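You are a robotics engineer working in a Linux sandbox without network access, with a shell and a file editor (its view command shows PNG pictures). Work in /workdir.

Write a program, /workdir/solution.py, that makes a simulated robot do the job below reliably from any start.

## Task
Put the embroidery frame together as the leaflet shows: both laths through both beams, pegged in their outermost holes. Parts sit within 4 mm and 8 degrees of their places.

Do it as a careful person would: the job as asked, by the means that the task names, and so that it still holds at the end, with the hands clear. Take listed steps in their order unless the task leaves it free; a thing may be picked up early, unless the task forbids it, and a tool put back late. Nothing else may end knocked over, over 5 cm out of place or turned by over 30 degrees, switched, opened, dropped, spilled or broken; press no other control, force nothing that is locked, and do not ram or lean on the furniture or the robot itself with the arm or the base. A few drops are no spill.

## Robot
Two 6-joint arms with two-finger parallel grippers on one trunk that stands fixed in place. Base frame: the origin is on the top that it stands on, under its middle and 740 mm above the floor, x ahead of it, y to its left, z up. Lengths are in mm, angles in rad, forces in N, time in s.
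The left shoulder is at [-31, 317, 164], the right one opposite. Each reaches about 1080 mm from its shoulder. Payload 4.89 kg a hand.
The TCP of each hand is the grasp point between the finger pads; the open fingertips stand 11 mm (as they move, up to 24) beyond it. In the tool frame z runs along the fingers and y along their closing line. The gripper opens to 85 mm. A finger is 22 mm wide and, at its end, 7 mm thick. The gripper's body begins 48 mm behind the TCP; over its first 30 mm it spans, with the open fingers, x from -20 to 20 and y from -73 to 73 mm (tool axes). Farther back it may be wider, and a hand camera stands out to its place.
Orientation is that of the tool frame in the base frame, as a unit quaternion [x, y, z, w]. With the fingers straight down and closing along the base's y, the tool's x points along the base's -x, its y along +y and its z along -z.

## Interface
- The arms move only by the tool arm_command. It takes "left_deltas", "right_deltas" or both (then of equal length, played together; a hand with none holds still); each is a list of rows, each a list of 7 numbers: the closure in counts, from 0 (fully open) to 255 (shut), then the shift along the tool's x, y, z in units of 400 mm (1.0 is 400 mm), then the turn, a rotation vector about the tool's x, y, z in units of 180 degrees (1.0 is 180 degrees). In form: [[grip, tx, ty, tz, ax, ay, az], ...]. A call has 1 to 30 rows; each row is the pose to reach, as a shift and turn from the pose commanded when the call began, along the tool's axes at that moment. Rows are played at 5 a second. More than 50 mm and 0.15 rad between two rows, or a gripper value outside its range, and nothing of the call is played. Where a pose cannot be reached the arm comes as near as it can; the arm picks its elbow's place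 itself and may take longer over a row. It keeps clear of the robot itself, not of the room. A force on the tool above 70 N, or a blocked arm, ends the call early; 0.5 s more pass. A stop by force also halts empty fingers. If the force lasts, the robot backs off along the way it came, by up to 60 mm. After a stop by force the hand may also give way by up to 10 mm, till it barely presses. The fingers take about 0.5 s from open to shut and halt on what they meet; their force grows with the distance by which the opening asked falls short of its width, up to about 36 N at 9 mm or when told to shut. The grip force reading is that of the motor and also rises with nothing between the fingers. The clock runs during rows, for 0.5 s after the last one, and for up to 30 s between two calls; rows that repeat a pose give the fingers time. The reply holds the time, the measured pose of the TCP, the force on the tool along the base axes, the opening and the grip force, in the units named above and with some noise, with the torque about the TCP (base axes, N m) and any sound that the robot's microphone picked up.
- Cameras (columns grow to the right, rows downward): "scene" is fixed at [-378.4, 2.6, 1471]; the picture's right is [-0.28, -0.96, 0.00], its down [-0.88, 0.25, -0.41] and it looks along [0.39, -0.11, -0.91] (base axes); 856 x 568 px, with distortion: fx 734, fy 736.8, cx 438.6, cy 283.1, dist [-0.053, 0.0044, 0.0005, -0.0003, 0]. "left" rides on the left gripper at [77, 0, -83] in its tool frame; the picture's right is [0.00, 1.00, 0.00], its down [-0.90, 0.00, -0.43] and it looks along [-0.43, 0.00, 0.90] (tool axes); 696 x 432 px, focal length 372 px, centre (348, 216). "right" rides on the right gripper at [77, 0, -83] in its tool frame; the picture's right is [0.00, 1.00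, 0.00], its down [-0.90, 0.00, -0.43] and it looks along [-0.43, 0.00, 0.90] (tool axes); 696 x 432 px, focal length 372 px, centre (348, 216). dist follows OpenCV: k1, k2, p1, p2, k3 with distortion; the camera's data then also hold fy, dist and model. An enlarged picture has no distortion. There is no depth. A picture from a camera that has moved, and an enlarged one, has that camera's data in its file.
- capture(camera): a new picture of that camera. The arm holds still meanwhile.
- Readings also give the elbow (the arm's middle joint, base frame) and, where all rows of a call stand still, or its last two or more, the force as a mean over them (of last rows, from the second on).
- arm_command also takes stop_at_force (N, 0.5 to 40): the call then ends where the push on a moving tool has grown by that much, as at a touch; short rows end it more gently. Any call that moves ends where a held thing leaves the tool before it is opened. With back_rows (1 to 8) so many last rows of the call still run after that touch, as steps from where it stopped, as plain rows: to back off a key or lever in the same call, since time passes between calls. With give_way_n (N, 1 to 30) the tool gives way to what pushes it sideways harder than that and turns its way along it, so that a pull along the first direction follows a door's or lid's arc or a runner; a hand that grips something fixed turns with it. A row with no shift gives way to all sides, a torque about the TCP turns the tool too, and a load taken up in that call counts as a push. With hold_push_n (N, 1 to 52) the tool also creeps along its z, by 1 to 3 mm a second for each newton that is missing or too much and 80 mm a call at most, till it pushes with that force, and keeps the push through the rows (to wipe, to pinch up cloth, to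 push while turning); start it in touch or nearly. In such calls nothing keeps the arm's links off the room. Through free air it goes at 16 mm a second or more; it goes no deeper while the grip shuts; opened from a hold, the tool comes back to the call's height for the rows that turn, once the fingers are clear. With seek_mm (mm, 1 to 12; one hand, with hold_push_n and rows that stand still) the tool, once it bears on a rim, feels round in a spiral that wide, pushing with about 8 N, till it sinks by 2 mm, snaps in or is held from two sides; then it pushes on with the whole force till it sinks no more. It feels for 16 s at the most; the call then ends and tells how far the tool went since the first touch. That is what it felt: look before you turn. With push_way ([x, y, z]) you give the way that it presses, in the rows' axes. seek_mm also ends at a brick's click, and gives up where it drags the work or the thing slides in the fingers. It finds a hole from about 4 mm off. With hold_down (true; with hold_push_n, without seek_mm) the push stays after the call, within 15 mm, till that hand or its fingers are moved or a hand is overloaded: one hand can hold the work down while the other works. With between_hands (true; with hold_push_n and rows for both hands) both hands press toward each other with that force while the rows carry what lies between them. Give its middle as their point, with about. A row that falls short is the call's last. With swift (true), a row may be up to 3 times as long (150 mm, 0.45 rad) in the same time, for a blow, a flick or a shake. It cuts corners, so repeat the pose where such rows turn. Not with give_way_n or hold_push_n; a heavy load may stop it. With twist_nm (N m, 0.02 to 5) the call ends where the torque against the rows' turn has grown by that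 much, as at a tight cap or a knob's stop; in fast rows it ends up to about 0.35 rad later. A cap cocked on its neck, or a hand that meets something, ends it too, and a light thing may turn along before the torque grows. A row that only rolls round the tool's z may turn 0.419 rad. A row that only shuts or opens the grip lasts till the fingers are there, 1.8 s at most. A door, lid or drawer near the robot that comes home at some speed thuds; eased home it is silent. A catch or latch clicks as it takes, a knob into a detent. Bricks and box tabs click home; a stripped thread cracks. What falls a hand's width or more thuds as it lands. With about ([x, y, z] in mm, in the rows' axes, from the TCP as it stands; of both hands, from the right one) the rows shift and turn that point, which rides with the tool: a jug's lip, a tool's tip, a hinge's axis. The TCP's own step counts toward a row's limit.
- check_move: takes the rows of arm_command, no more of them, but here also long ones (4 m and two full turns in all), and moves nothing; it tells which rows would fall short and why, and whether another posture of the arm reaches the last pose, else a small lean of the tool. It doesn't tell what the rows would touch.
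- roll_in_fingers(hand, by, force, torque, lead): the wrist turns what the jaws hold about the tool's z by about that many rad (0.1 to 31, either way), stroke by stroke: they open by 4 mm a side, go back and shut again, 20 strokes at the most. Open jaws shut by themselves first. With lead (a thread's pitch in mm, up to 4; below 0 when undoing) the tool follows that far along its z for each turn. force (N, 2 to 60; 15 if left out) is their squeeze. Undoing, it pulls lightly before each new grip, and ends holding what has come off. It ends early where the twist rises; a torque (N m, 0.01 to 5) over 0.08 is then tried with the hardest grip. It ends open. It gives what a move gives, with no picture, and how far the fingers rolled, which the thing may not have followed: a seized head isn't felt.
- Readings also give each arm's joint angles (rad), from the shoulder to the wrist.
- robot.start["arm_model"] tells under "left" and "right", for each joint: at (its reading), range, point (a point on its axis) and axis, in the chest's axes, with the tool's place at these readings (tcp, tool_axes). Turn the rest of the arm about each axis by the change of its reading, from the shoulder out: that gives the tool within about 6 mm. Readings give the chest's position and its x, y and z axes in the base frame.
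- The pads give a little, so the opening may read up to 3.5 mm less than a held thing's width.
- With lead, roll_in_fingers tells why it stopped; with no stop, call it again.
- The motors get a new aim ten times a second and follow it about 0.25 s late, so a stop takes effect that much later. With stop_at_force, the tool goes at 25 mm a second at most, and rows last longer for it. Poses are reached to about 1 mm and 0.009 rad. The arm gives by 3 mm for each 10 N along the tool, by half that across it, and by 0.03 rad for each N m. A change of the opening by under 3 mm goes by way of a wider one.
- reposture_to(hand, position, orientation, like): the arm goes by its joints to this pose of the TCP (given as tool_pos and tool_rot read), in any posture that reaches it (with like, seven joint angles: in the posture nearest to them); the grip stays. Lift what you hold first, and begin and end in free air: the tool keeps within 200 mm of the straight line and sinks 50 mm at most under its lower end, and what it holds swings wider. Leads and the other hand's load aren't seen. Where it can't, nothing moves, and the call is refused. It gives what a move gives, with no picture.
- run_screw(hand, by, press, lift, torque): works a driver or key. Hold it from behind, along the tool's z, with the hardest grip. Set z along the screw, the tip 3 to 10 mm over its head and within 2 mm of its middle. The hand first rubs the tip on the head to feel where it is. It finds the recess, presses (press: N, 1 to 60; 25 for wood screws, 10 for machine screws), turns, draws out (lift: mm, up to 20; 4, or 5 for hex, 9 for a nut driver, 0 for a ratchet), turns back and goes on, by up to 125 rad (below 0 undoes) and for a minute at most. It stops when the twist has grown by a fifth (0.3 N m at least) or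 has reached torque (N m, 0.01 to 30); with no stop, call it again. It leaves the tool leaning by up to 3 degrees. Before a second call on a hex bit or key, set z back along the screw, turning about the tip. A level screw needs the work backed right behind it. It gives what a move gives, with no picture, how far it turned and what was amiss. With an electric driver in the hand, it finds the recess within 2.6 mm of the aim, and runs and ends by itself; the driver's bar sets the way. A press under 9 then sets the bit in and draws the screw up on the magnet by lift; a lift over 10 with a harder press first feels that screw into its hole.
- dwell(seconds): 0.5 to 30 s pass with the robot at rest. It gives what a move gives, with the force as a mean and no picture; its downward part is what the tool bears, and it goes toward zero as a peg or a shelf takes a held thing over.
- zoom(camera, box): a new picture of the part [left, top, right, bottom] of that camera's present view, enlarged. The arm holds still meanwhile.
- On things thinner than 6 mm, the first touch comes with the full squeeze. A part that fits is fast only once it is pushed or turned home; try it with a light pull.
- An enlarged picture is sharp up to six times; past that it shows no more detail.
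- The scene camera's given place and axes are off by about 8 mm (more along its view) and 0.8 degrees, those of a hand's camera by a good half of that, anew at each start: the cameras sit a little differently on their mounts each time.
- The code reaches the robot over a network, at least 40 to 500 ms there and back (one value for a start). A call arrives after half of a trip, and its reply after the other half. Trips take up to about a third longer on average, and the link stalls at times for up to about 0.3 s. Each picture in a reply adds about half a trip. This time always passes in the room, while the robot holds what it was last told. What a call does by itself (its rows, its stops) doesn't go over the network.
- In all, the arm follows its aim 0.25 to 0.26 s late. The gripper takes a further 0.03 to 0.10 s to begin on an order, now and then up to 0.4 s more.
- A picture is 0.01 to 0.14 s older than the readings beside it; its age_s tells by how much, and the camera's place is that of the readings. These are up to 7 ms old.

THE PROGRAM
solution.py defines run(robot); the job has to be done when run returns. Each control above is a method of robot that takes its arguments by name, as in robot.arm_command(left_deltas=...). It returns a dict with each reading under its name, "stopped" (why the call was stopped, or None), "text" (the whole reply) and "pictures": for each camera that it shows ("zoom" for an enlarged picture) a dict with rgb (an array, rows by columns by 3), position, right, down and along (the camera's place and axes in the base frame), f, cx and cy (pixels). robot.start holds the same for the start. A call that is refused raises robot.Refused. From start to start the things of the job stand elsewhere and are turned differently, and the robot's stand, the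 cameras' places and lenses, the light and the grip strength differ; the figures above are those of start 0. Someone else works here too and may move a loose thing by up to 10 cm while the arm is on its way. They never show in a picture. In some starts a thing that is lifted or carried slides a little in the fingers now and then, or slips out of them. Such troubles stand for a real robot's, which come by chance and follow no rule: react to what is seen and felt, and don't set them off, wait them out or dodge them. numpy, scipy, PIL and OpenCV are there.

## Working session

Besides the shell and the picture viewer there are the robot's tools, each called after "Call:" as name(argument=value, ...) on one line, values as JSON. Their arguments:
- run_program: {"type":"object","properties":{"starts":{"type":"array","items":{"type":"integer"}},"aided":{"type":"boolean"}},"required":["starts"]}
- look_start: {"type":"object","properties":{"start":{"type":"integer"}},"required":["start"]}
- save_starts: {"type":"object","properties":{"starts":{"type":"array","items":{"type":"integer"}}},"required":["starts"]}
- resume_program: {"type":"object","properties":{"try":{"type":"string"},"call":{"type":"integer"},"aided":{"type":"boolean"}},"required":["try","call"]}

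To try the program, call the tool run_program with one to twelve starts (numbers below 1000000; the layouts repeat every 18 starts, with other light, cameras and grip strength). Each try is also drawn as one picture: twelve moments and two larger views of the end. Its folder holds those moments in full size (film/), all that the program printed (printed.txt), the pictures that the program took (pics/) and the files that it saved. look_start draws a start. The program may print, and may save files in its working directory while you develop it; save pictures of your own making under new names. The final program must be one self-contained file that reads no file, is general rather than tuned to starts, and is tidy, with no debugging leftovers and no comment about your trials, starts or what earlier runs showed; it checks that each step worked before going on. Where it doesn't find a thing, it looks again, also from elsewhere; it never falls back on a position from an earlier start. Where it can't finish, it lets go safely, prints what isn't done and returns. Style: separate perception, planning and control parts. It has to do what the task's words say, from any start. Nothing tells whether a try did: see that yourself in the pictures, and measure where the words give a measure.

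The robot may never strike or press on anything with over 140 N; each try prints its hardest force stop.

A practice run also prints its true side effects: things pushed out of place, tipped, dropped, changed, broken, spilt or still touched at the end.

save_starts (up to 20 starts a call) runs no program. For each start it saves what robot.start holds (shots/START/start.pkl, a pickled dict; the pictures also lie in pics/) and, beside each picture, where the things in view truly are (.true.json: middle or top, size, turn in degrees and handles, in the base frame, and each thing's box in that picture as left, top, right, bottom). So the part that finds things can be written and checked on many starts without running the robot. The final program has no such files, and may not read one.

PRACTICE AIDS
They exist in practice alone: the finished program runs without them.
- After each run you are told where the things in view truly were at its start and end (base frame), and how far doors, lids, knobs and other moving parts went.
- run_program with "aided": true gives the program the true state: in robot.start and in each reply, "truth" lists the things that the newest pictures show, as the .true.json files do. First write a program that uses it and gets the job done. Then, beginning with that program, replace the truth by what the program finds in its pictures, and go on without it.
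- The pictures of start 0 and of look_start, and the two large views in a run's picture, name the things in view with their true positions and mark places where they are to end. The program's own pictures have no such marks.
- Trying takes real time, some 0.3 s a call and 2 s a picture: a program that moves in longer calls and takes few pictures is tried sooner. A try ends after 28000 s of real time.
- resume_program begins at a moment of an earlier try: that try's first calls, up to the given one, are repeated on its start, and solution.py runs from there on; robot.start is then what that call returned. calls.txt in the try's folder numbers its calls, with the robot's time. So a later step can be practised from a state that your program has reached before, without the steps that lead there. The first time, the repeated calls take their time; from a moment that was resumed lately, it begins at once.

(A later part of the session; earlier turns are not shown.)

```bash
cd /workdir; ls; ls src dev runs; cat mk.sh; cat src/a_head.py src/b_perception.py
```

```text
dev
mk.sh
pics
runs
shots
solution.py
src
start0
summ.py
dev:
collect.py
dbg.py
e1.py
e1r.py
e2.py
lib0.py
m1.png
map.png
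map.py
meas.py
mont.py
short.py
t_cal.py
t_perc.py

runs:
002_start2
003_start2
004_start2
005_start2
006_start2
007_start0
007_start3
008_start1
008_start11
008_start12
008_start17
008_start4
008_start7
009_start1
009_start7
010_start7
011_start1
011_start7
012_start7
013_start4
014_start4
014_start7
015_start4
016_start4
017_start14
017_start16
017_start4
017_start9
018_start4
019_start4
020_start4
021_start9

src:
a_head.py
b_perception.py
c_planning.py
d_control.py
#!/bin/sh
cd /workdir; cat src/a_head.py src/b_perception.py src/c_planning.py src/d_control.py "$@" > solution.py
"""Puts the embroidery frame together: two beams, two laths, four pegs."""
from dataclasses import dataclass

import cv2
import numpy as np
from scipy import ndimage
from scipy.optimize import least_squares
from scipy.spatial.transform import Rotation

# Sizes of the parts, in mm.
BEAM_LENGTH, BEAM_WIDTH, BEAM_HEIGHT = 260.0, 32.0, 26.0
LABEL_LENGTH, LABEL_WIDTH, LABEL_THICKNESS = 150.0, 22.0, 0.5
SLOT_OFFSET, SLOT_Z = 95.0, 13.0
LATH_LENGTH, LATH_WIDTH, LATH_THICKNESS = 250.0, 20.0, 8.0
LATH_HOLES = np.array([-90.0, -60.0, -30.0, 30.0, 60.0, 90.0])
OUTER_HOLE, HOLE_RADIUS = 90.0, 3.3
PEG_RADIUS, PEG_HEAD, PEG_SHAFT = 7.5, 19.0, 24.0
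LATH_TOP_ON_BOARD, PEG_TOP_ON_BOARD = 28.0, 53.0
LATH_TOP_IN_SLOT = 16.6
PEG_TOP_SEATED = BEAM_HEIGHT + PEG_HEAD
UP = np.array([0.0, 0.0, 1.0])


def unit(angle):
    return np.array([np.cos(angle), np.sin(angle)])


def wrap(angle, period=2 * np.pi):
    return (angle + period / 2) % period - period / 2


def at_height(xy, z):
    xy = np.asarray(xy, float)
    return np.concatenate([xy, np.full(xy.shape[:-1] + (1,), float(z))], -1)


@dataclass
class Bar:
    """Where a beam or a lath lies: its middle, the way of its length and the height of its top."""
    centre: np.ndarray
    angle: float
    top: float = BEAM_HEIGHT

    @property
    def along(self):
        return unit(self.angle)

    @property
    def across(self):
        return unit(self.angle + np.pi / 2)

    def point(self, along, across=0.0):
        return self.centre + np.multiply.outer(along, self.along) + np.multiply.outer(across, self.across)

    def local(self, xy):
        return (np.asarray(xy)[..., :2] - self.centre) @ np.array([self.along, self.across]).T

    def facing(self, angle):
        """The same bar, with the end nearer to that way taken as its front."""
        return Bar(self.centre, angle + wrap(self.angle - angle, np.pi), self.top)

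    def shifted(self, along=0.0, across=0.0):
        return Bar(self.point(along, across), self.angle, self.top)


# ---------------------------------------------------------------- perception

class Camera:
    """What has been learnt about a hand camera: the error of its mount and its colour cast."""

    def __init__(self, picture, tool_position):
        axes = np.array([picture[k] for k in ("right", "down", "along")])
        self.from_tool = axes @ (np.array(picture["position"]) - tool_position)
        self.mount = np.zeros(6)
        self.cast = None


class View:
    """One picture, with maps of its brightness and colour and the geometry to measure in it."""

    def __init__(self, picture, camera, tool_position):
        self.camera = camera
        self.f, self.centre = picture["f"], np.array([picture["cx"], picture["cy"]], float)
        self.given_axes = Rotation.from_matrix(np.array([picture[k] for k in ("right", "down", "along")]).T)
        self.given_position = np.array(tool_position, float) + self.given_axes.apply(camera.from_tool)
        rgb = self.undistorted(picture).astype(np.float32)
        log = np.log(rgb + 8)
        red, yellow = log[..., 0] - log[..., 1], log[..., 1] - log[..., 2]
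        if camera.cast is None:
            camera.cast = np.median(red), np.median(yellow)
        self.grey = rgb.mean(2)
        self.light = np.log(self.grey + 8)
        self.red, self.yellow = red - camera.cast[0], yellow - camera.cast[1]

    def undistorted(self, picture):
        rgb = np.asarray(picture["rgb"])
        if not np.any(picture.get("dist", 0)):
            return rgb
        pinhole = np.array([[self.f, 0, self.centre[0]], [0, self.f, self.centre[1]], [0, 0, 1]])
        lens = pinhole.copy()
        lens[1, 1] = picture.get("fy", self.f)
        return cv2.undistort(rgb, lens, np.array(picture["dist"], float), None, pinhole)

    def pose(self, mount=None):
        mount = self.camera.mount if mount is None else mount
        axes = self.given_axes * Rotation.from_rotvec(mount[3:])
        return self.given_position + self.given_axes.apply(mount[:3]), axes.as_matrix()

    def project(self, points, mount=None):
        position, axes = self.pose(mount)
        seen = (points - position) @ axes
        return self.f * seen[..., :2] / np.maximum(seen[..., 2:], 1.0) + self.centre

    def on_plane(self, pixels, z):
        position, axes = self.pose()
        rays = at_height((pixels - self.centre) / self.f, 1.0) @ axes.T
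        return (position + rays * (z - position[2]) / rays[..., 2:])[..., :2]

    def pixels_per_mm(self, point):
        position, axes = self.pose()
        return self.f / max((point - position) @ axes[:, 2], 1.0)

    @staticmethod
    def at_pixels(channel, pixels):
        """Values between the pixels; nan outside the picture."""
        return ndimage.map_coordinates(channel, [pixels[..., 1], pixels[..., 0]], order=1, cval=np.nan)

    def sample(self, channel, xy, z):
        return self.at_pixels(channel, self.project(at_height(xy, z)))


def grid(area):
    """Points 1 mm apart over (x from, x to, y from, y to)."""
    xs, ys = np.arange(area[0], area[1]), np.arange(area[2], area[3])
    return np.stack(np.meshgrid(xs, ys, indexing="ij"), -1).astype(float)


def around(xy, reach):
    return xy[0] - reach, xy[0] + reach, xy[1] - reach, xy[1] + reach


def circle(count):
    return unit(np.arange(count) * 2 * np.pi / count).T


def mean_seen(values, least=0.3):
    """Mean of the values that lie in the picture; nan if these are too few."""
    seen = np.isfinite(values)
    return values[seen].mean() if seen.mean() >= least else np.nan


def edge_offsets(channel, pixels, normals, reach):
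    """How far along each normal the channel falls most steeply, and by how much it falls there."""
    step = max(0.25, reach / 24)
    offsets = np.arange(-reach - 4 * step, reach + 4.1 * step, step)
    profiles = View.at_pixels(channel, pixels[:, None] + offsets[:, None] * normals[:, None])
    inside = np.isfinite(profiles).all(1)
    fall = -ndimage.gaussian_filter1d(np.nan_to_num(profiles), 0.7 / step, order=1, axis=1, mode="nearest") / step
    peak = np.argmax(fall[:, 2:-2], 1) + 2
    before, top, after = (fall[np.arange(len(peak)), peak + k] for k in (-1, 0, 1))
    real = inside & (top > before) & (top >= after) & (top > 0)
    fine = 0.5 * (before - after) / np.minimum(before - 2 * top + after, -1e-9)
    return offsets[peak] + np.clip(fine, -1, 1) * step, np.where(real, top, 0.0)


def fit_outline(channel, outline, guess, reaches):
    """Lays an outline on the edges where the channel falls outward.

    outline(values) gives pixels and their outward normals. Returns the values, how much wider than
    the outline the edges lie (pixels) and which of the points found an edge that agrees.
    """
    values, swell, agree = np.array(guess, float), 0.0, None
    for reach in reaches:
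        pixels, normals = outline(values)
        offsets, strength = edge_offsets(channel, pixels, normals, reach)
        usable = strength > 0.15 * np.percentile(strength, 80)
        if usable.sum() < len(values) + 4:
            return values, swell, np.zeros(len(pixels), bool)
        slopes = [((outline(values + d)[0] - pixels) * normals).sum(1) / 1e-3 for d in np.eye(len(values)) * 1e-3]
        system = np.column_stack(slopes + [np.ones(len(pixels))])
        weights = usable.astype(float)
        for scale in np.geomspace(reach, max(0.35, reach / 8), 6):
            weighted = system * weights[:, None]
            change = np.linalg.solve(weighted.T @ system + 1e-2 * np.eye(system.shape[1]), weighted.T @ offsets)
            misses = offsets - system @ change
            weights = usable / (1 + (misses / scale) ** 2) ** 2
        values, swell = values + change[:-1], change[-1]
        agree = usable & (np.abs(misses) < max(0.8, reach / 4))
    return values, swell, agree


def flat_outline(view, points, normals, z):
    """Pixels and normals in the picture of an outline that lies level at that height."""
    pixels = view.project(at_height(points, z))
    tangents = view.project(at_height(points + 0.1 * normals[:, ::-1] * [-1, 1], z)) - pixels
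    outward = view.project(at_height(points + 0.1 * normals, z)) - pixels
    turned = tangents[:, ::-1] * [1, -1]
    turned *= np.sign((turned * outward).sum(1))[:, None]
    return pixels, turned / np.maximum(np.linalg.norm(turned, axis=1), 1e-9)[:, None]


def measure_hole(view, xy, z):
    """The middle of the hole near xy, or None if no whole hole shows there."""
    ring, scale = circle(28), view.pixels_per_mm(at_height(xy, z))
    centre, swell, agree = fit_outline(
        -view.grey, lambda c: flat_outline(view, c + HOLE_RADIUS * ring, ring, z), xy,
        [max(2.0, 2.2 * scale), max(1.5, 1.2 * scale)])
    depth = np.median(view.sample(view.light, centre + 5.5 * ring, z)) - np.median(
        view.sample(view.light, centre + 1.5 * ring, z))
    good = agree.mean() > 0.7 and abs(swell / scale) < 0.9 and depth > 0.2 and np.linalg.norm(centre - xy) < 3.5
    return centre if good else None


def find_holes(view, z, area):
    """Middles of all round dark spots of a hole's size on that level."""
    points = grid(area)
    light = ndimage.gaussian_filter(np.nan_to_num(view.sample(view.light, points, z)), 1.0)
    rim = np.min([np.roll(light, np.round(6 * d).astype(int), (0, 1)) for d in circle(8)], 0)
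    depth = np.where(light > 1, rim - light, 0)
    spots = points[(depth > 0.25) & (depth == ndimage.maximum_filter(depth, 9))]
    holes = [measure_hole(view, spot, z) for spot in spots]
    return np.array([hole for hole in holes if hole is not None]).reshape(-1, 2)


def label_edges():
    """Points on the edge of a beam's label and their normals, in the beam's own axes."""
    length, width = np.arange(-72, 73, 3.0), np.arange(-8.5, 9, 1.0)
    points, normals = [], []
    for side in (-1, 1):
        points += [(s, side * LABEL_WIDTH / 2) for s in length] + [(side * LABEL_LENGTH / 2, t) for t in width]
        normals += [(0, side)] * len(length) + [(side, 0)] * len(width)
    return np.array(points), np.array(normals, float)


def measure_beam(view, guess):
    """The beam near the guess, by its label; None unless both sides and an end of the label show."""
    points, normals = label_edges()

    def outline(values):
        bar = Bar(values[:2], values[2] / 100)
        return flat_outline(view, bar.point(*points.T), normals @ np.array([bar.along, bar.across]),
                            guess.top + LABEL_THICKNESS)

    scale = view.pixels_per_mm(at_height(guess.centre, guess.top))
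    values, swell, agree = fit_outline(view.grey, outline, [*guess.centre, 100 * guess.angle],
                                       [6 * scale, 3 * scale, max(2.0, scale)])
    beam = Bar(values[:2], values[2] / 100, guess.top)
    sides = min(agree[normals[:, 1] == side].mean() for side in (-1, 1))
    ends = [side for side in (-1, 1) if agree[normals[:, 0] == side].mean() > 0.6]
    if sides < 0.35 or not ends or abs(swell / scale) > 1.2:
        return None
    label = mean_seen(view.sample(view.red, beam.point(np.arange(-70.0, 71, 5)), beam.top))
    wood = [mean_seen(view.sample(view.red, beam.point(end * np.arange(78.0, 86)), beam.top)) for end in ends]
    return beam if max(wood) - label > 0.08 else None


def find_beams(view, area):
    """All beams that lie label up in the area."""
    points = grid(area)
    light = np.nan_to_num(view.sample(view.light, points, BEAM_HEIGHT)).astype(np.float32)
    narrow = cv2.morphologyEx(light, cv2.MORPH_TOPHAT, cv2.getStructuringElement(cv2.MORPH_ELLIPSE, (29, 29)))
    pale = np.nan_to_num(view.sample(view.red, points, BEAM_HEIGHT), nan=1.0) < 0.12
    regions, _ = ndimage.label(ndimage.binary_opening((narrow > 0.2) & pale, np.ones((9, 9))))
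    beams = []
    for number, box in enumerate(ndimage.find_objects(regions), 1):
        blob = points[box][regions[box] == number]
        if not 1000 < len(blob) < 4500:
            continue
        way = np.linalg.eigh(np.cov(blob.T))[1][:, 1]
        bar = Bar(blob.mean(0), np.arctan2(way[1], way[0]))
        extent = bar.local(blob)[:, 0]
        for middle in (extent.min() + LABEL_LENGTH / 2, extent.max() - LABEL_LENGTH / 2):
            beam = measure_beam(view, bar.shifted(middle))
            if beam and all(np.linalg.norm(beam.centre - other.centre) > 20 for other in beams):
                beams.append(beam)
                break
    return beams


def lath_through(holes, stations, top):
    """The level lath that has these holes at these distances from its middle."""
    way = np.polyfit(stations, holes, 1)[0]
    angle = np.arctan2(way[1], way[0])
    return Bar(holes.mean(0) - stations.mean() * unit(angle), angle, top)


def measure_lath(view, guess, stations=LATH_HOLES):
    """The lath near the guess, by its holes; None unless three of them show."""
    found = [(s, measure_hole(view, guess.point(s), guess.top)) for s in stations]
    found = [(s, hole) for s, hole in found if hole is not None]
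    if len(found) < 3:
        return None
    return lath_through(np.array([hole for _, hole in found]), np.array([s for s, _ in found]), guess.top)


def find_laths(view, top, area, least=5):
    """All laths that lie level with their top at that height."""
    holes = find_holes(view, top, area)
    apart = np.linalg.norm(holes[:, None] - holes, axis=2)
    laths = []
    for first, second in np.argwhere(np.abs(apart - 60) < 3):
        way = holes[second] - holes[first]
        for station in (30.0, -30.0):
            guess = Bar(holes[first], np.arctan2(way[1], way[0]), top).shifted(-station)
            misses = np.linalg.norm(guess.point(LATH_HOLES)[:, None] - holes, axis=2)
            hit = misses.min(1) < 2 + 0.03 * np.abs(LATH_HOLES - station)
            if hit.sum() >= least:
                laths.append((hit.sum(), lath_through(holes[misses.argmin(1)[hit]], LATH_HOLES[hit], top)))
    kept = []
    for _, lath in sorted(laths, key=lambda entry: -entry[0]):
        if not any(abs(other.local(lath.centre)[1]) < 8 and abs(wrap(other.angle - lath.angle, np.pi)) < 0.1
                   for other in kept):
            kept.append(lath)
    return kept


def head_outline(view, top, axis=UP):
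    """The silhouette of the head of a peg with that top and that axis."""
    side = np.cross(axis, [0.3, 0.9, 0.1])
    side /= np.linalg.norm(side)
    ring = circle(60) @ np.array([side, np.cross(axis, side)])
    rims = [(4.0, 0.0), (PEG_RADIUS, 3.0), (PEG_RADIUS, PEG_HEAD)]
    pixels = view.project(np.concatenate([top + radius * ring - depth * axis for radius, depth in rims]))
    normals = circle(48)
    return pixels[np.argmax(normals @ pixels.T, 1)], normals


def measure_peg(view, xy, top):
    """Where the upright peg near xy stands, or None."""
    scale = view.pixels_per_mm(at_height(xy, top))
    centre, swell, agree = fit_outline(view.yellow, lambda c: head_outline(view, at_height(c, top)), xy,
                                       [2.8 * scale, 2 * scale, max(2.0, scale)])
    brass = np.median(view.sample(view.yellow, centre + 5.8 * circle(16), top - 1.5))
    return centre if agree.mean() > 0.6 and abs(swell / scale) < 1.3 and brass > 0.6 else None


def find_brass(view, z, area):
    """Middles of brass-coloured spots of about a peg's size."""
    points = grid(area)
    yellow = np.nan_to_num(view.sample(view.yellow, points, z))
    brass = ndimage.binary_fill_holes(ndimage.binary_closing(yellow > 0.72, np.ones((3, 3))))
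    regions, count = ndimage.label(ndimage.binary_opening(brass, np.ones((5, 5))))
    blobs = [points[regions == number] for number in range(1, count + 1)]
    return [blob.mean(0) for blob in blobs if 110 < len(blob) < 700]


def find_pegs(view, top, area):
    pegs = [measure_peg(view, spot, top) for spot in find_brass(view, top - PEG_HEAD / 2 - 1, area)]
    return [peg for peg in pegs if peg is not None]


def hole_sightings(view, area):
    """(place, height, pixel) of every hole that shows in a beam or in a lath on the board."""
    bars = [(beam, (-SLOT_OFFSET, SLOT_OFFSET)) for beam in find_beams(view, area)]
    bars += [(lath, LATH_HOLES) for lath in find_laths(view, LATH_TOP_ON_BOARD, area)]
    holes = [(measure_hole(view, bar.point(s), bar.top), bar.top) for bar, stations in bars for s in stations]
    return [(hole, z, view.project(at_height(hole, z))) for hole, z in holes if hole is not None]


def calibrate(views, area):
    """Corrects the camera's mount so that the views agree on the holes; gives the misfit in pixels."""
    camera = views[0].camera
    places, sightings = [], []
    for number, view in enumerate(views):
        taken = set()
        for hole, z, pixel in hole_sightings(view, area):
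            apart = [np.inf if k in taken or p[2] != z else np.linalg.norm(p[:2] - hole) for k, p in enumerate(places)]
            if min(apart, default=np.inf) > 14:
                places.append(at_height(hole, z))
                apart.append(0.0)
            taken.add(int(np.argmin(apart)))
            sightings.append((number, int(np.argmin(apart)), *pixel))
    sightings, places = np.array(sightings).reshape(-1, 4), np.array(places).reshape(-1, 3)
    seen_in, which = sightings[:, 0].astype(int), sightings[:, 1].astype(int)
    shared = np.bincount(which, minlength=1)[which] > 1
    if shared.sum() < 12:
        return np.inf
    spread = np.array([15, 15, 15, 0.05, 0.05, 0.05])

    def misses(values):
        points = np.column_stack([values[6:].reshape(-1, 2), places[:, 2]])[which]
        pixels = np.zeros((len(which), 2))
        for number, view in enumerate(views):
            pixels[seen_in == number] = view.project(points[seen_in == number], values[:6] * spread)
        return np.concatenate([(pixels - sightings[:, 2:]).ravel(), 0.2 * values[:6]])

    values = np.concatenate([camera.mount / spread, places[:, :2].ravel()])
    for loss, scale in (("soft_l1", 2.0), ("cauchy", 0.5)):
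        values = least_squares(misses, values, loss=loss, f_scale=scale, x_scale="jac", max_nfev=40).x
    camera.mount = values[:6] * spread
    return np.median(np.linalg.norm(misses(values)[:-6].reshape(-1, 2), axis=1)[shared])
```

```bash
cd /workdir; cat src/c_planning.py src/d_control.py; cat dev/dbg.py dev/e1.py dev/e1r.py
```

```text
# ------------------------------------------------------------------ planning

# A pose of the tool is x, y, z, yaw, lean, roll. With no turn the fingers point down and close
# along y, and the camera is on the -x side; a lean tips the wrist away from the camera's side.
YAW, LEAN = 3, 4
FINGERS_DOWN = Rotation.from_euler("y", np.pi)
FINGER_GAPS = (0.0, 8.6, 18.5, 28.6, 38.5, 52.4, 65.1, 85.0)
FINGER_COUNTS = (255, 230, 200, 170, 140, 100, 60, 0)
FINGER_LENGTHS = (23.8, 24.3, 24.2, 23.6, 22.6, 20.7, 17.6, 11.2)
FINGER_WIDTH = 22.0


def pose_at(x, y, z, yaw, lean=0.0):
    """A pose from a place in mm and turns in degrees."""
    return np.array([x, y, z, np.radians(yaw), np.radians(lean), 0.0])


def turn_of(pose):
    return Rotation.from_euler("z", pose[YAW]) * FINGERS_DOWN * Rotation.from_euler("YX", pose[LEAN:])


def pose_from(position, quaternion, near_yaw):
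    yaw, lean, roll = (Rotation.from_quat(quaternion) * FINGERS_DOWN.inv()).as_euler("ZYX")
    return np.array([*position, near_yaw + wrap(yaw - near_yaw), lean, -roll])


def raised(pose, by):
    return pose + [0, 0, by, 0, 0, 0]


def path_through(poses, step):
    """Rows along straight legs between the poses, at most step mm and a matching turn apart."""
    rows = []
    for start, end in zip(poses, poses[1:]):
        change = end - start
        turn = np.linalg.norm(change[YAW:]) / min(0.13, 0.004 * step)
        count = max(1, int(np.ceil(max(np.linalg.norm(change[:3]) / step, turn))))
        rows += [start + change * k / count for k in range(1, count + 1)]
    return rows


def nearest_on_path(poses, pose):
    """The pose on the path that is nearest to this one, or this one if it is well off the path."""
    fine = np.concatenate([np.linspace(start, end, 60) for start, end in zip(poses, poses[1:])])
    apart = np.linalg.norm((fine - pose) * [1, 1, 1, 20, 20, 20], axis=1)
    return fine[np.argmin(apart)] if apart.min() < 6 else pose


def grasp_pose(xy, tip_z, yaw, lean, gap):
    """The pose that puts the ends of the fingers, at that gap, over xy with their lowest corner at tip_z."""
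    pose = np.array([*xy, tip_z + abs(np.sin(lean)) * FINGER_WIDTH / 2, yaw, lean, 0.0])
    pose[:3] -= turn_of(pose).apply([0, 0, np.interp(gap, FINGER_GAPS, FINGER_LENGTHS)])
    return pose


def carried(pose, bar, goal):
    """The pose that takes a bar, held in this pose, to the goal."""
    moved = pose.copy()
    moved[:2] = goal.point(*bar.local(pose))
    moved[2] += goal.top - bar.top
    moved[YAW] += goal.angle - bar.angle
    return moved


# ------------------------------------------------------------------- control

class Trouble(Exception):
    """A step did not work."""


class Hand:
    """Moves one arm and its gripper, keeps track of what was commanded, and takes its pictures."""

    ROWS_A_CALL = 30

    def __init__(self, robot, name):
        self.robot, self.name = robot, name
        self.reading = robot.start
        self.camera = None
        self.grip = 0
        self.aim = np.zeros(6)
        self.aim = self.pose

    def read(self, key):
        return self.reading[f"{self.name}_{key}"]

    @property
    def pose(self):
        return pose_from(self.read("tool_pos"), self.read("tool_rot"), self.aim[YAW])

    @property
    def force(self):
        return np.array(self.read("contact_force"))

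    @property
    def gap(self):
        return self.read("finger_gap")

    def rows(self, poses):
        back = turn_of(self.aim).inv()
        return [[self.grip, *map(float, back.apply(pose[:3] - self.aim[:3]) / 400),
                 *map(float, (back * turn_of(pose)).as_rotvec() / np.pi)] for pose in poses]

    def play(self, poses, **options):
        """Plays the poses as rows; gives False if something stopped the arm on the way."""
        for first in range(0, len(poses), self.ROWS_A_CALL):
            part = poses[first:first + self.ROWS_A_CALL]
            self.reading = self.robot.arm_command(**{f"{self.name}_deltas": self.rows(part)}, **options)
            if self.reading["stopped"]:
                self.aim = nearest_on_path([self.aim, *part], self.pose)
                return False
            self.aim = np.array(part[-1])
        return True

    def travel(self, *goals, step=45.0):
        """Goes through free air, by way of these poses."""
        if not self.play(path_through([self.aim, *goals], step) + [goals[-1]]):
            raise Trouble(f"the {self.name} arm was stopped on its way: {self.reading['stopped']}")
        error = self.pose[:3] - self.aim[:3]
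        self.aim[:3] += error * (1.0 if np.linalg.norm(error) > 10 else 0.2)
        if np.linalg.norm(error) > 10:
            raise Trouble(f"the {self.name} arm did not get to {np.round(goals[-1][:3])}")

    def shift(self, change, step=10.0, limit=None):
        """Moves by that much from where it is aimed; gives False if the push grew by more than the limit."""
        goal = self.aim + np.pad(change, (0, 6 - len(change)))
        options = {} if limit is None else {"stop_at_force": float(limit)}
        return self.play(path_through([self.aim, goal], step) + [goal], **options)

    def settle(self, goal, within=0.35, lever=60.0, tries=5):
        """Corrects the aim until the measured pose is at the goal; lever (mm) weighs its turn."""
        weights = np.array([1, 1, 1, lever, lever, lever])
        for _ in range(tries):
            error = goal - self.pose
            if np.abs(error * weights).max() < within:
                return True
            self.shift(error)
        return np.abs((goal - self.pose) * weights).max() < within

    def set_gap(self, gap):
        """Opens or shuts the fingers; 0 grips as hard as they can."""
        self.grip = int(round(np.interp(gap, FINGER_GAPS, FINGER_COUNTS)))
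        self.play([self.aim] * 3)
        return self.gap

    def felt(self, seconds=0.6):
        """The mean force on the tool at rest."""
        self.reading = self.robot.dwell(seconds=seconds)
        return self.force

    def look(self):
        picture = self.robot.capture(camera=self.name)["pictures"][self.name]
        self.camera = self.camera or Camera(picture, self.pose[:3])
        return View(picture, self.camera, self.pose[:3])


import pickle,time
np.set_printoptions(precision=2,suppress=True,linewidth=220)
class Spy:
    def __init__(s,r): s._r=r; s.start=r.start; s.Refused=r.Refused; s.n=0; s.truth=None; s.t=0; s.pics=[]
    def __getattr__(s,k):
        f=getattr(s._r,k)
        def g(**kw):
            o=f(**kw); s.n+=1; s.t=o.get('t',s.t)
            if 'truth' in o: s.truth=o['truth']
            if k in('capture','zoom'): s.pics.append((s.n,list(o['pictures'].values())[0]))
            return o
        return g
def fb(b): return None if b is None else '(%.2f %.2f %.2fd z%.1f)'%(*b.centre,np.degrees(b.angle),b.top)
def fp(p): return '[%.2f %.2f %.2f | %.2f %.2f %.2f]'%(*p[:3],*np.degrees(p[3:]))
def tr(robot,name):
    T=robot.truth or []
    T=T['things'] if isinstance(T,dict) else T
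    return [(t['centre'],t['yaw'],t['tilt']) for t in T if name in t['name']]
AREA=(-100,340,-340,380)
def chk(H,p):
    try: t=H.robot.check_move(**{H.name+'_deltas':H.rows([p])})['text']
    except H.robot.Refused as e: t='REFUSED '+str(e)
    return t
def survey(robot):
    L,R=Hand(robot,'left'),Hand(robot,'right')
    up=lambda h: np.array([*h.pose[:2],350,0,0,0])
    L.travel(up(L),pose_at(220,80,350,-90),pose_at(120,120,350,-90),pose_at(-60,140,350,-90),pose_at(-300,250,350,-90))
    R.travel(up(R),pose_at(400,-420,350,45),pose_at(280,-150,350,90))
    V=[]
    for p in [(190,-120,260,180,5),(150,-100,180,90,35),(120,-130,90,90,15),(140,-170,130,0,25),(150,-90,200,0,25),(180,100,330,0,15),(150,200,200,0,25)]:
        R.travel(pose_at(*p)); V.append(R.look())
    print('cal',calibrate(V,AREA),R.camera.mount)
    return L,R,V
def offset(beam):
    for s in sorted(np.arange(-115,116,5.),key=abs):
        if np.linalg.norm(beam.point(s)-[60,420])>163: return s
def near(R,beam):
    v=R.look(); b=measure_beam(v,beam)
    if b is None:
        R.travel(raised(R.aim,70),pose_at(150,200,230,0,25)); B=find_beams(R.look(),AREA); b=min(B,key=lambda b:np.linalg.norm(b.centre-beam.centre)).facing(0); print('MOVED',fb(b)); return b,False
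    return b,True
def lay(R,beam,goal,robot):
    beam=beam.facing(0)
    while True:
        s=offset(beam)
        g=grasp_pose(beam.point(s),8,beam.angle,0,32)
        R.travel(np.array([*R.pose[:2],max(R.pose[2],100),*R.aim[3:]]),raised(g,70)); R.set_gap(50)
        R.travel(raised(g,30))
        if abs(s)<20:
            beam,same=near(R,beam); print('hover',fb(beam))
            if not same: continue
        g=grasp_pose(beam.point(s),8,beam.angle,0,32)
        R.shift(raised(g,30)-R.pose); print('desc',R.shift([0,0,-30],limit=6),fp(R.pose-g))
        print('gap',R.set_gap(0),R.force,fp(R.pose-g))
        if R.gap<25:
            R.set_gap(50); R.shift([0,0,40]); R.travel(raised(R.aim,70),pose_at(150,200,230,0,25)); B=find_beams(R.look(),AREA); beam=min(B,key=lambda b:np.linalg.norm(b.centre-beam.centre)).facing(0); continue
        if abs(s)<20: break
        to=Bar(np.array([100.,225]),0); R.travel(carried(R.pose,beam,to),step=20); R.set_gap(50); R.shift([0,0,40],step=20); beam=to
    t=carried(R.pose,beam,goal); R.travel(t,step=20)
    R.set_gap(40); R.shift([0,0,50],step=20); v=R.look(); b=measure_beam(v,goal); print('left',fb(b),tr(robot,'beam'))
    return b
def pair(v,mid): return measure_beam(v,mid.shifted(0,-16)),measure_beam(v,mid.shifted(0,16))
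def middle(a,b): return Bar((a.centre+b.centre)/2,(a.angle+b.angle)/2)
def stage1(robot):
    L,R,V=survey(robot)
    B=sorted(find_beams(V[-1],AREA),key=lambda b:b.centre[1]); print(*map(fb,B))
    a=lay(R,B[0],Bar(np.array([100.,157]),0),robot)
    b=lay(R,B[1],a.shifted(0,58),robot)
    g=grasp_pose(b.point(0,16+11+6),5,b.angle+np.pi/2,0,85); R.set_gap(85); R.travel(raised(g,50),raised(g,28)); R.shift([0,0,-28],limit=6)
    print('side',R.shift(-a.across*(6+a.local(b.centre)[1]-32+4),limit=8),R.force); R.shift(a.across*5); R.shift([0,0,45],step=20)
    mid=a.shifted(0,12); a,b=pair(R.look(),mid); print(fb(a),fb(b),a.local(b.centre)); mid=middle(a,b)
    g=grasp_pose(mid.point(130+11+6),5,mid.angle,0,25); R.set_gap(25); R.travel(raised(g,50),raised(g,28)); R.settle(raised(g,28),.6); R.shift([0,0,-28],limit=6)
    print('end',R.shift(-mid.along*10,limit=8),R.force); R.shift(mid.along*5); R.shift([0,0,45],step=20); R.travel(pose_at(170,160,120,0,10))
    a,b=pair(R.look(),mid.shifted(-4)); print(fb(a),fb(b),a.local(b.centre)); mid=middle(a,b)
    R.travel(pose_at(200,100,200,0,10),pose_at(180,-120,180,0,20))
    L.travel(pose_at(-60,140,350,-90),pose_at(100,150,350,-90),pose_at(70,160,200,0)) 
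    g=grasp_pose(mid.point(-20),4,mid.angle,0,64)
    L.travel(raised(g,30)); L.settle(raised(g,30)); print(L.shift([0,0,-30],limit=6)); print('hold',L.set_gap(0),L.force,fp(L.pose-g))
    R.travel(pose_at(200,40,130,-90,35)); v=R.look(); a,b=pair(v,mid); print(fb(a),fb(b))
    return L,R,mid
def to_tool(pose,P): return turn_of(pose).inv().apply(P-pose[:3])
def to_base(pose,P): return pose[:3]+turn_of(pose).apply(P)
def run(robot):
    robot=Spy(robot); L,R,mid=stage1(robot)
    v=R.look(); holes=[measure_hole(v,mid.point(95,k),26) for k in(-16,16)]; print('holes',holes,[mid.local(h) for h in holes])
    R.travel(pose_at(180,-120,180,0,20),pose_at(130,-200,130,0,25)); R.set_gap(32)
    lath=min(find_laths(R.look(),28.,AREA),key=lambda b:b.centre[1]).facing(0); print('lath',fb(lath))
    g=grasp_pose(lath.point(0),14,lath.angle,np.radians(30),20)
    R.travel(raised(g,25)); lath=measure_lath(R.look(),lath); print(fb(lath)); R.settle(raised(g,25)); R.shift([0,0,-25],limit=5); R.settle(g); print('gap',R.set_gap(0),R.force,fp(R.pose-g))
    v=R.look(); lath=measure_lath(v,lath); print('held',fb(lath),lath.local(R.pose)); p0=R.pose
    tip=to_tool(p0,at_height(lath.point(-125),24)); tail=to_tool(p0,at_height(lath.point(125),24)); print('tip',tip)
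    line=Bar(np.mean(holes,0),mid.angle-np.pi/2,17)   # lath's -x end leads
    start=line.shifted(32+125+4)
    t=carried(p0,lath,start); print('target',fp(t))
    R.travel(raised(p0,35),step=15); R.travel(np.array([170,-110,p0[2]+35,*p0[3:]])+[0,0,0,-.5,0,0],raised(t,46),step=25); R.travel(raised(t,5),step=15); R.settle(raised(t,5)); R.shift([0,0,-5],limit=4)
    pickle.dump((R.camera,R.aim,L.aim,R.grip,L.grip,tip,tail,line,t,robot.n),open('/tmp/state.pkl','wb')) if 0 else None
    way=-line.along
    def depth(): return 32-line.local(to_base(R.pose,tip))[0]
    def rep(tag): 
        P=to_base(R.pose,tip); Q=to_base(R.pose,tail); l=line.local(P)
        print(tag,'in %.1f lat %.2f z %.2f pitch %.4f'%(depth(),l[1],P[2],(P[2]-Q[2])/250),'F',R.force,'L',np.array(R.reading['left_contact_force']))
    def held():
        v=R.look(); l=Bar(to_base(R.pose,(tip+tail)/2)[:2],line.angle,to_base(R.pose,(tip+tail)/2)[2]+4)
        print('      px',[None if h is None else v.project(at_height(h,l.top)) for h in [measure_hole(v,l.point(s),l.top) for s in(-90.,-60.,-30.,30.)]])
    held()
    for dz,dx in ((1.5,0),(2,0),(2.5,0),(3,0),(3.5,0),(-1.5,0),(-2,0),(-2.5,0),(-3,0),(0,2),(0,3.5),(0,5)):
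        R.settle(raised(t,dz)+[dx,0,0,0,0,0],.4,lever=100,tries=3); rep('dz %.1f'%dz)
        ok=R.shift(way*16,step=3,limit=4); rep('   %s'%ok); R.shift(-way*(depth()+4),step=5)
        if not ok: held()
    R.look(); print(tr(robot,'lath'),tr(robot,'beam'),robot.n)
```

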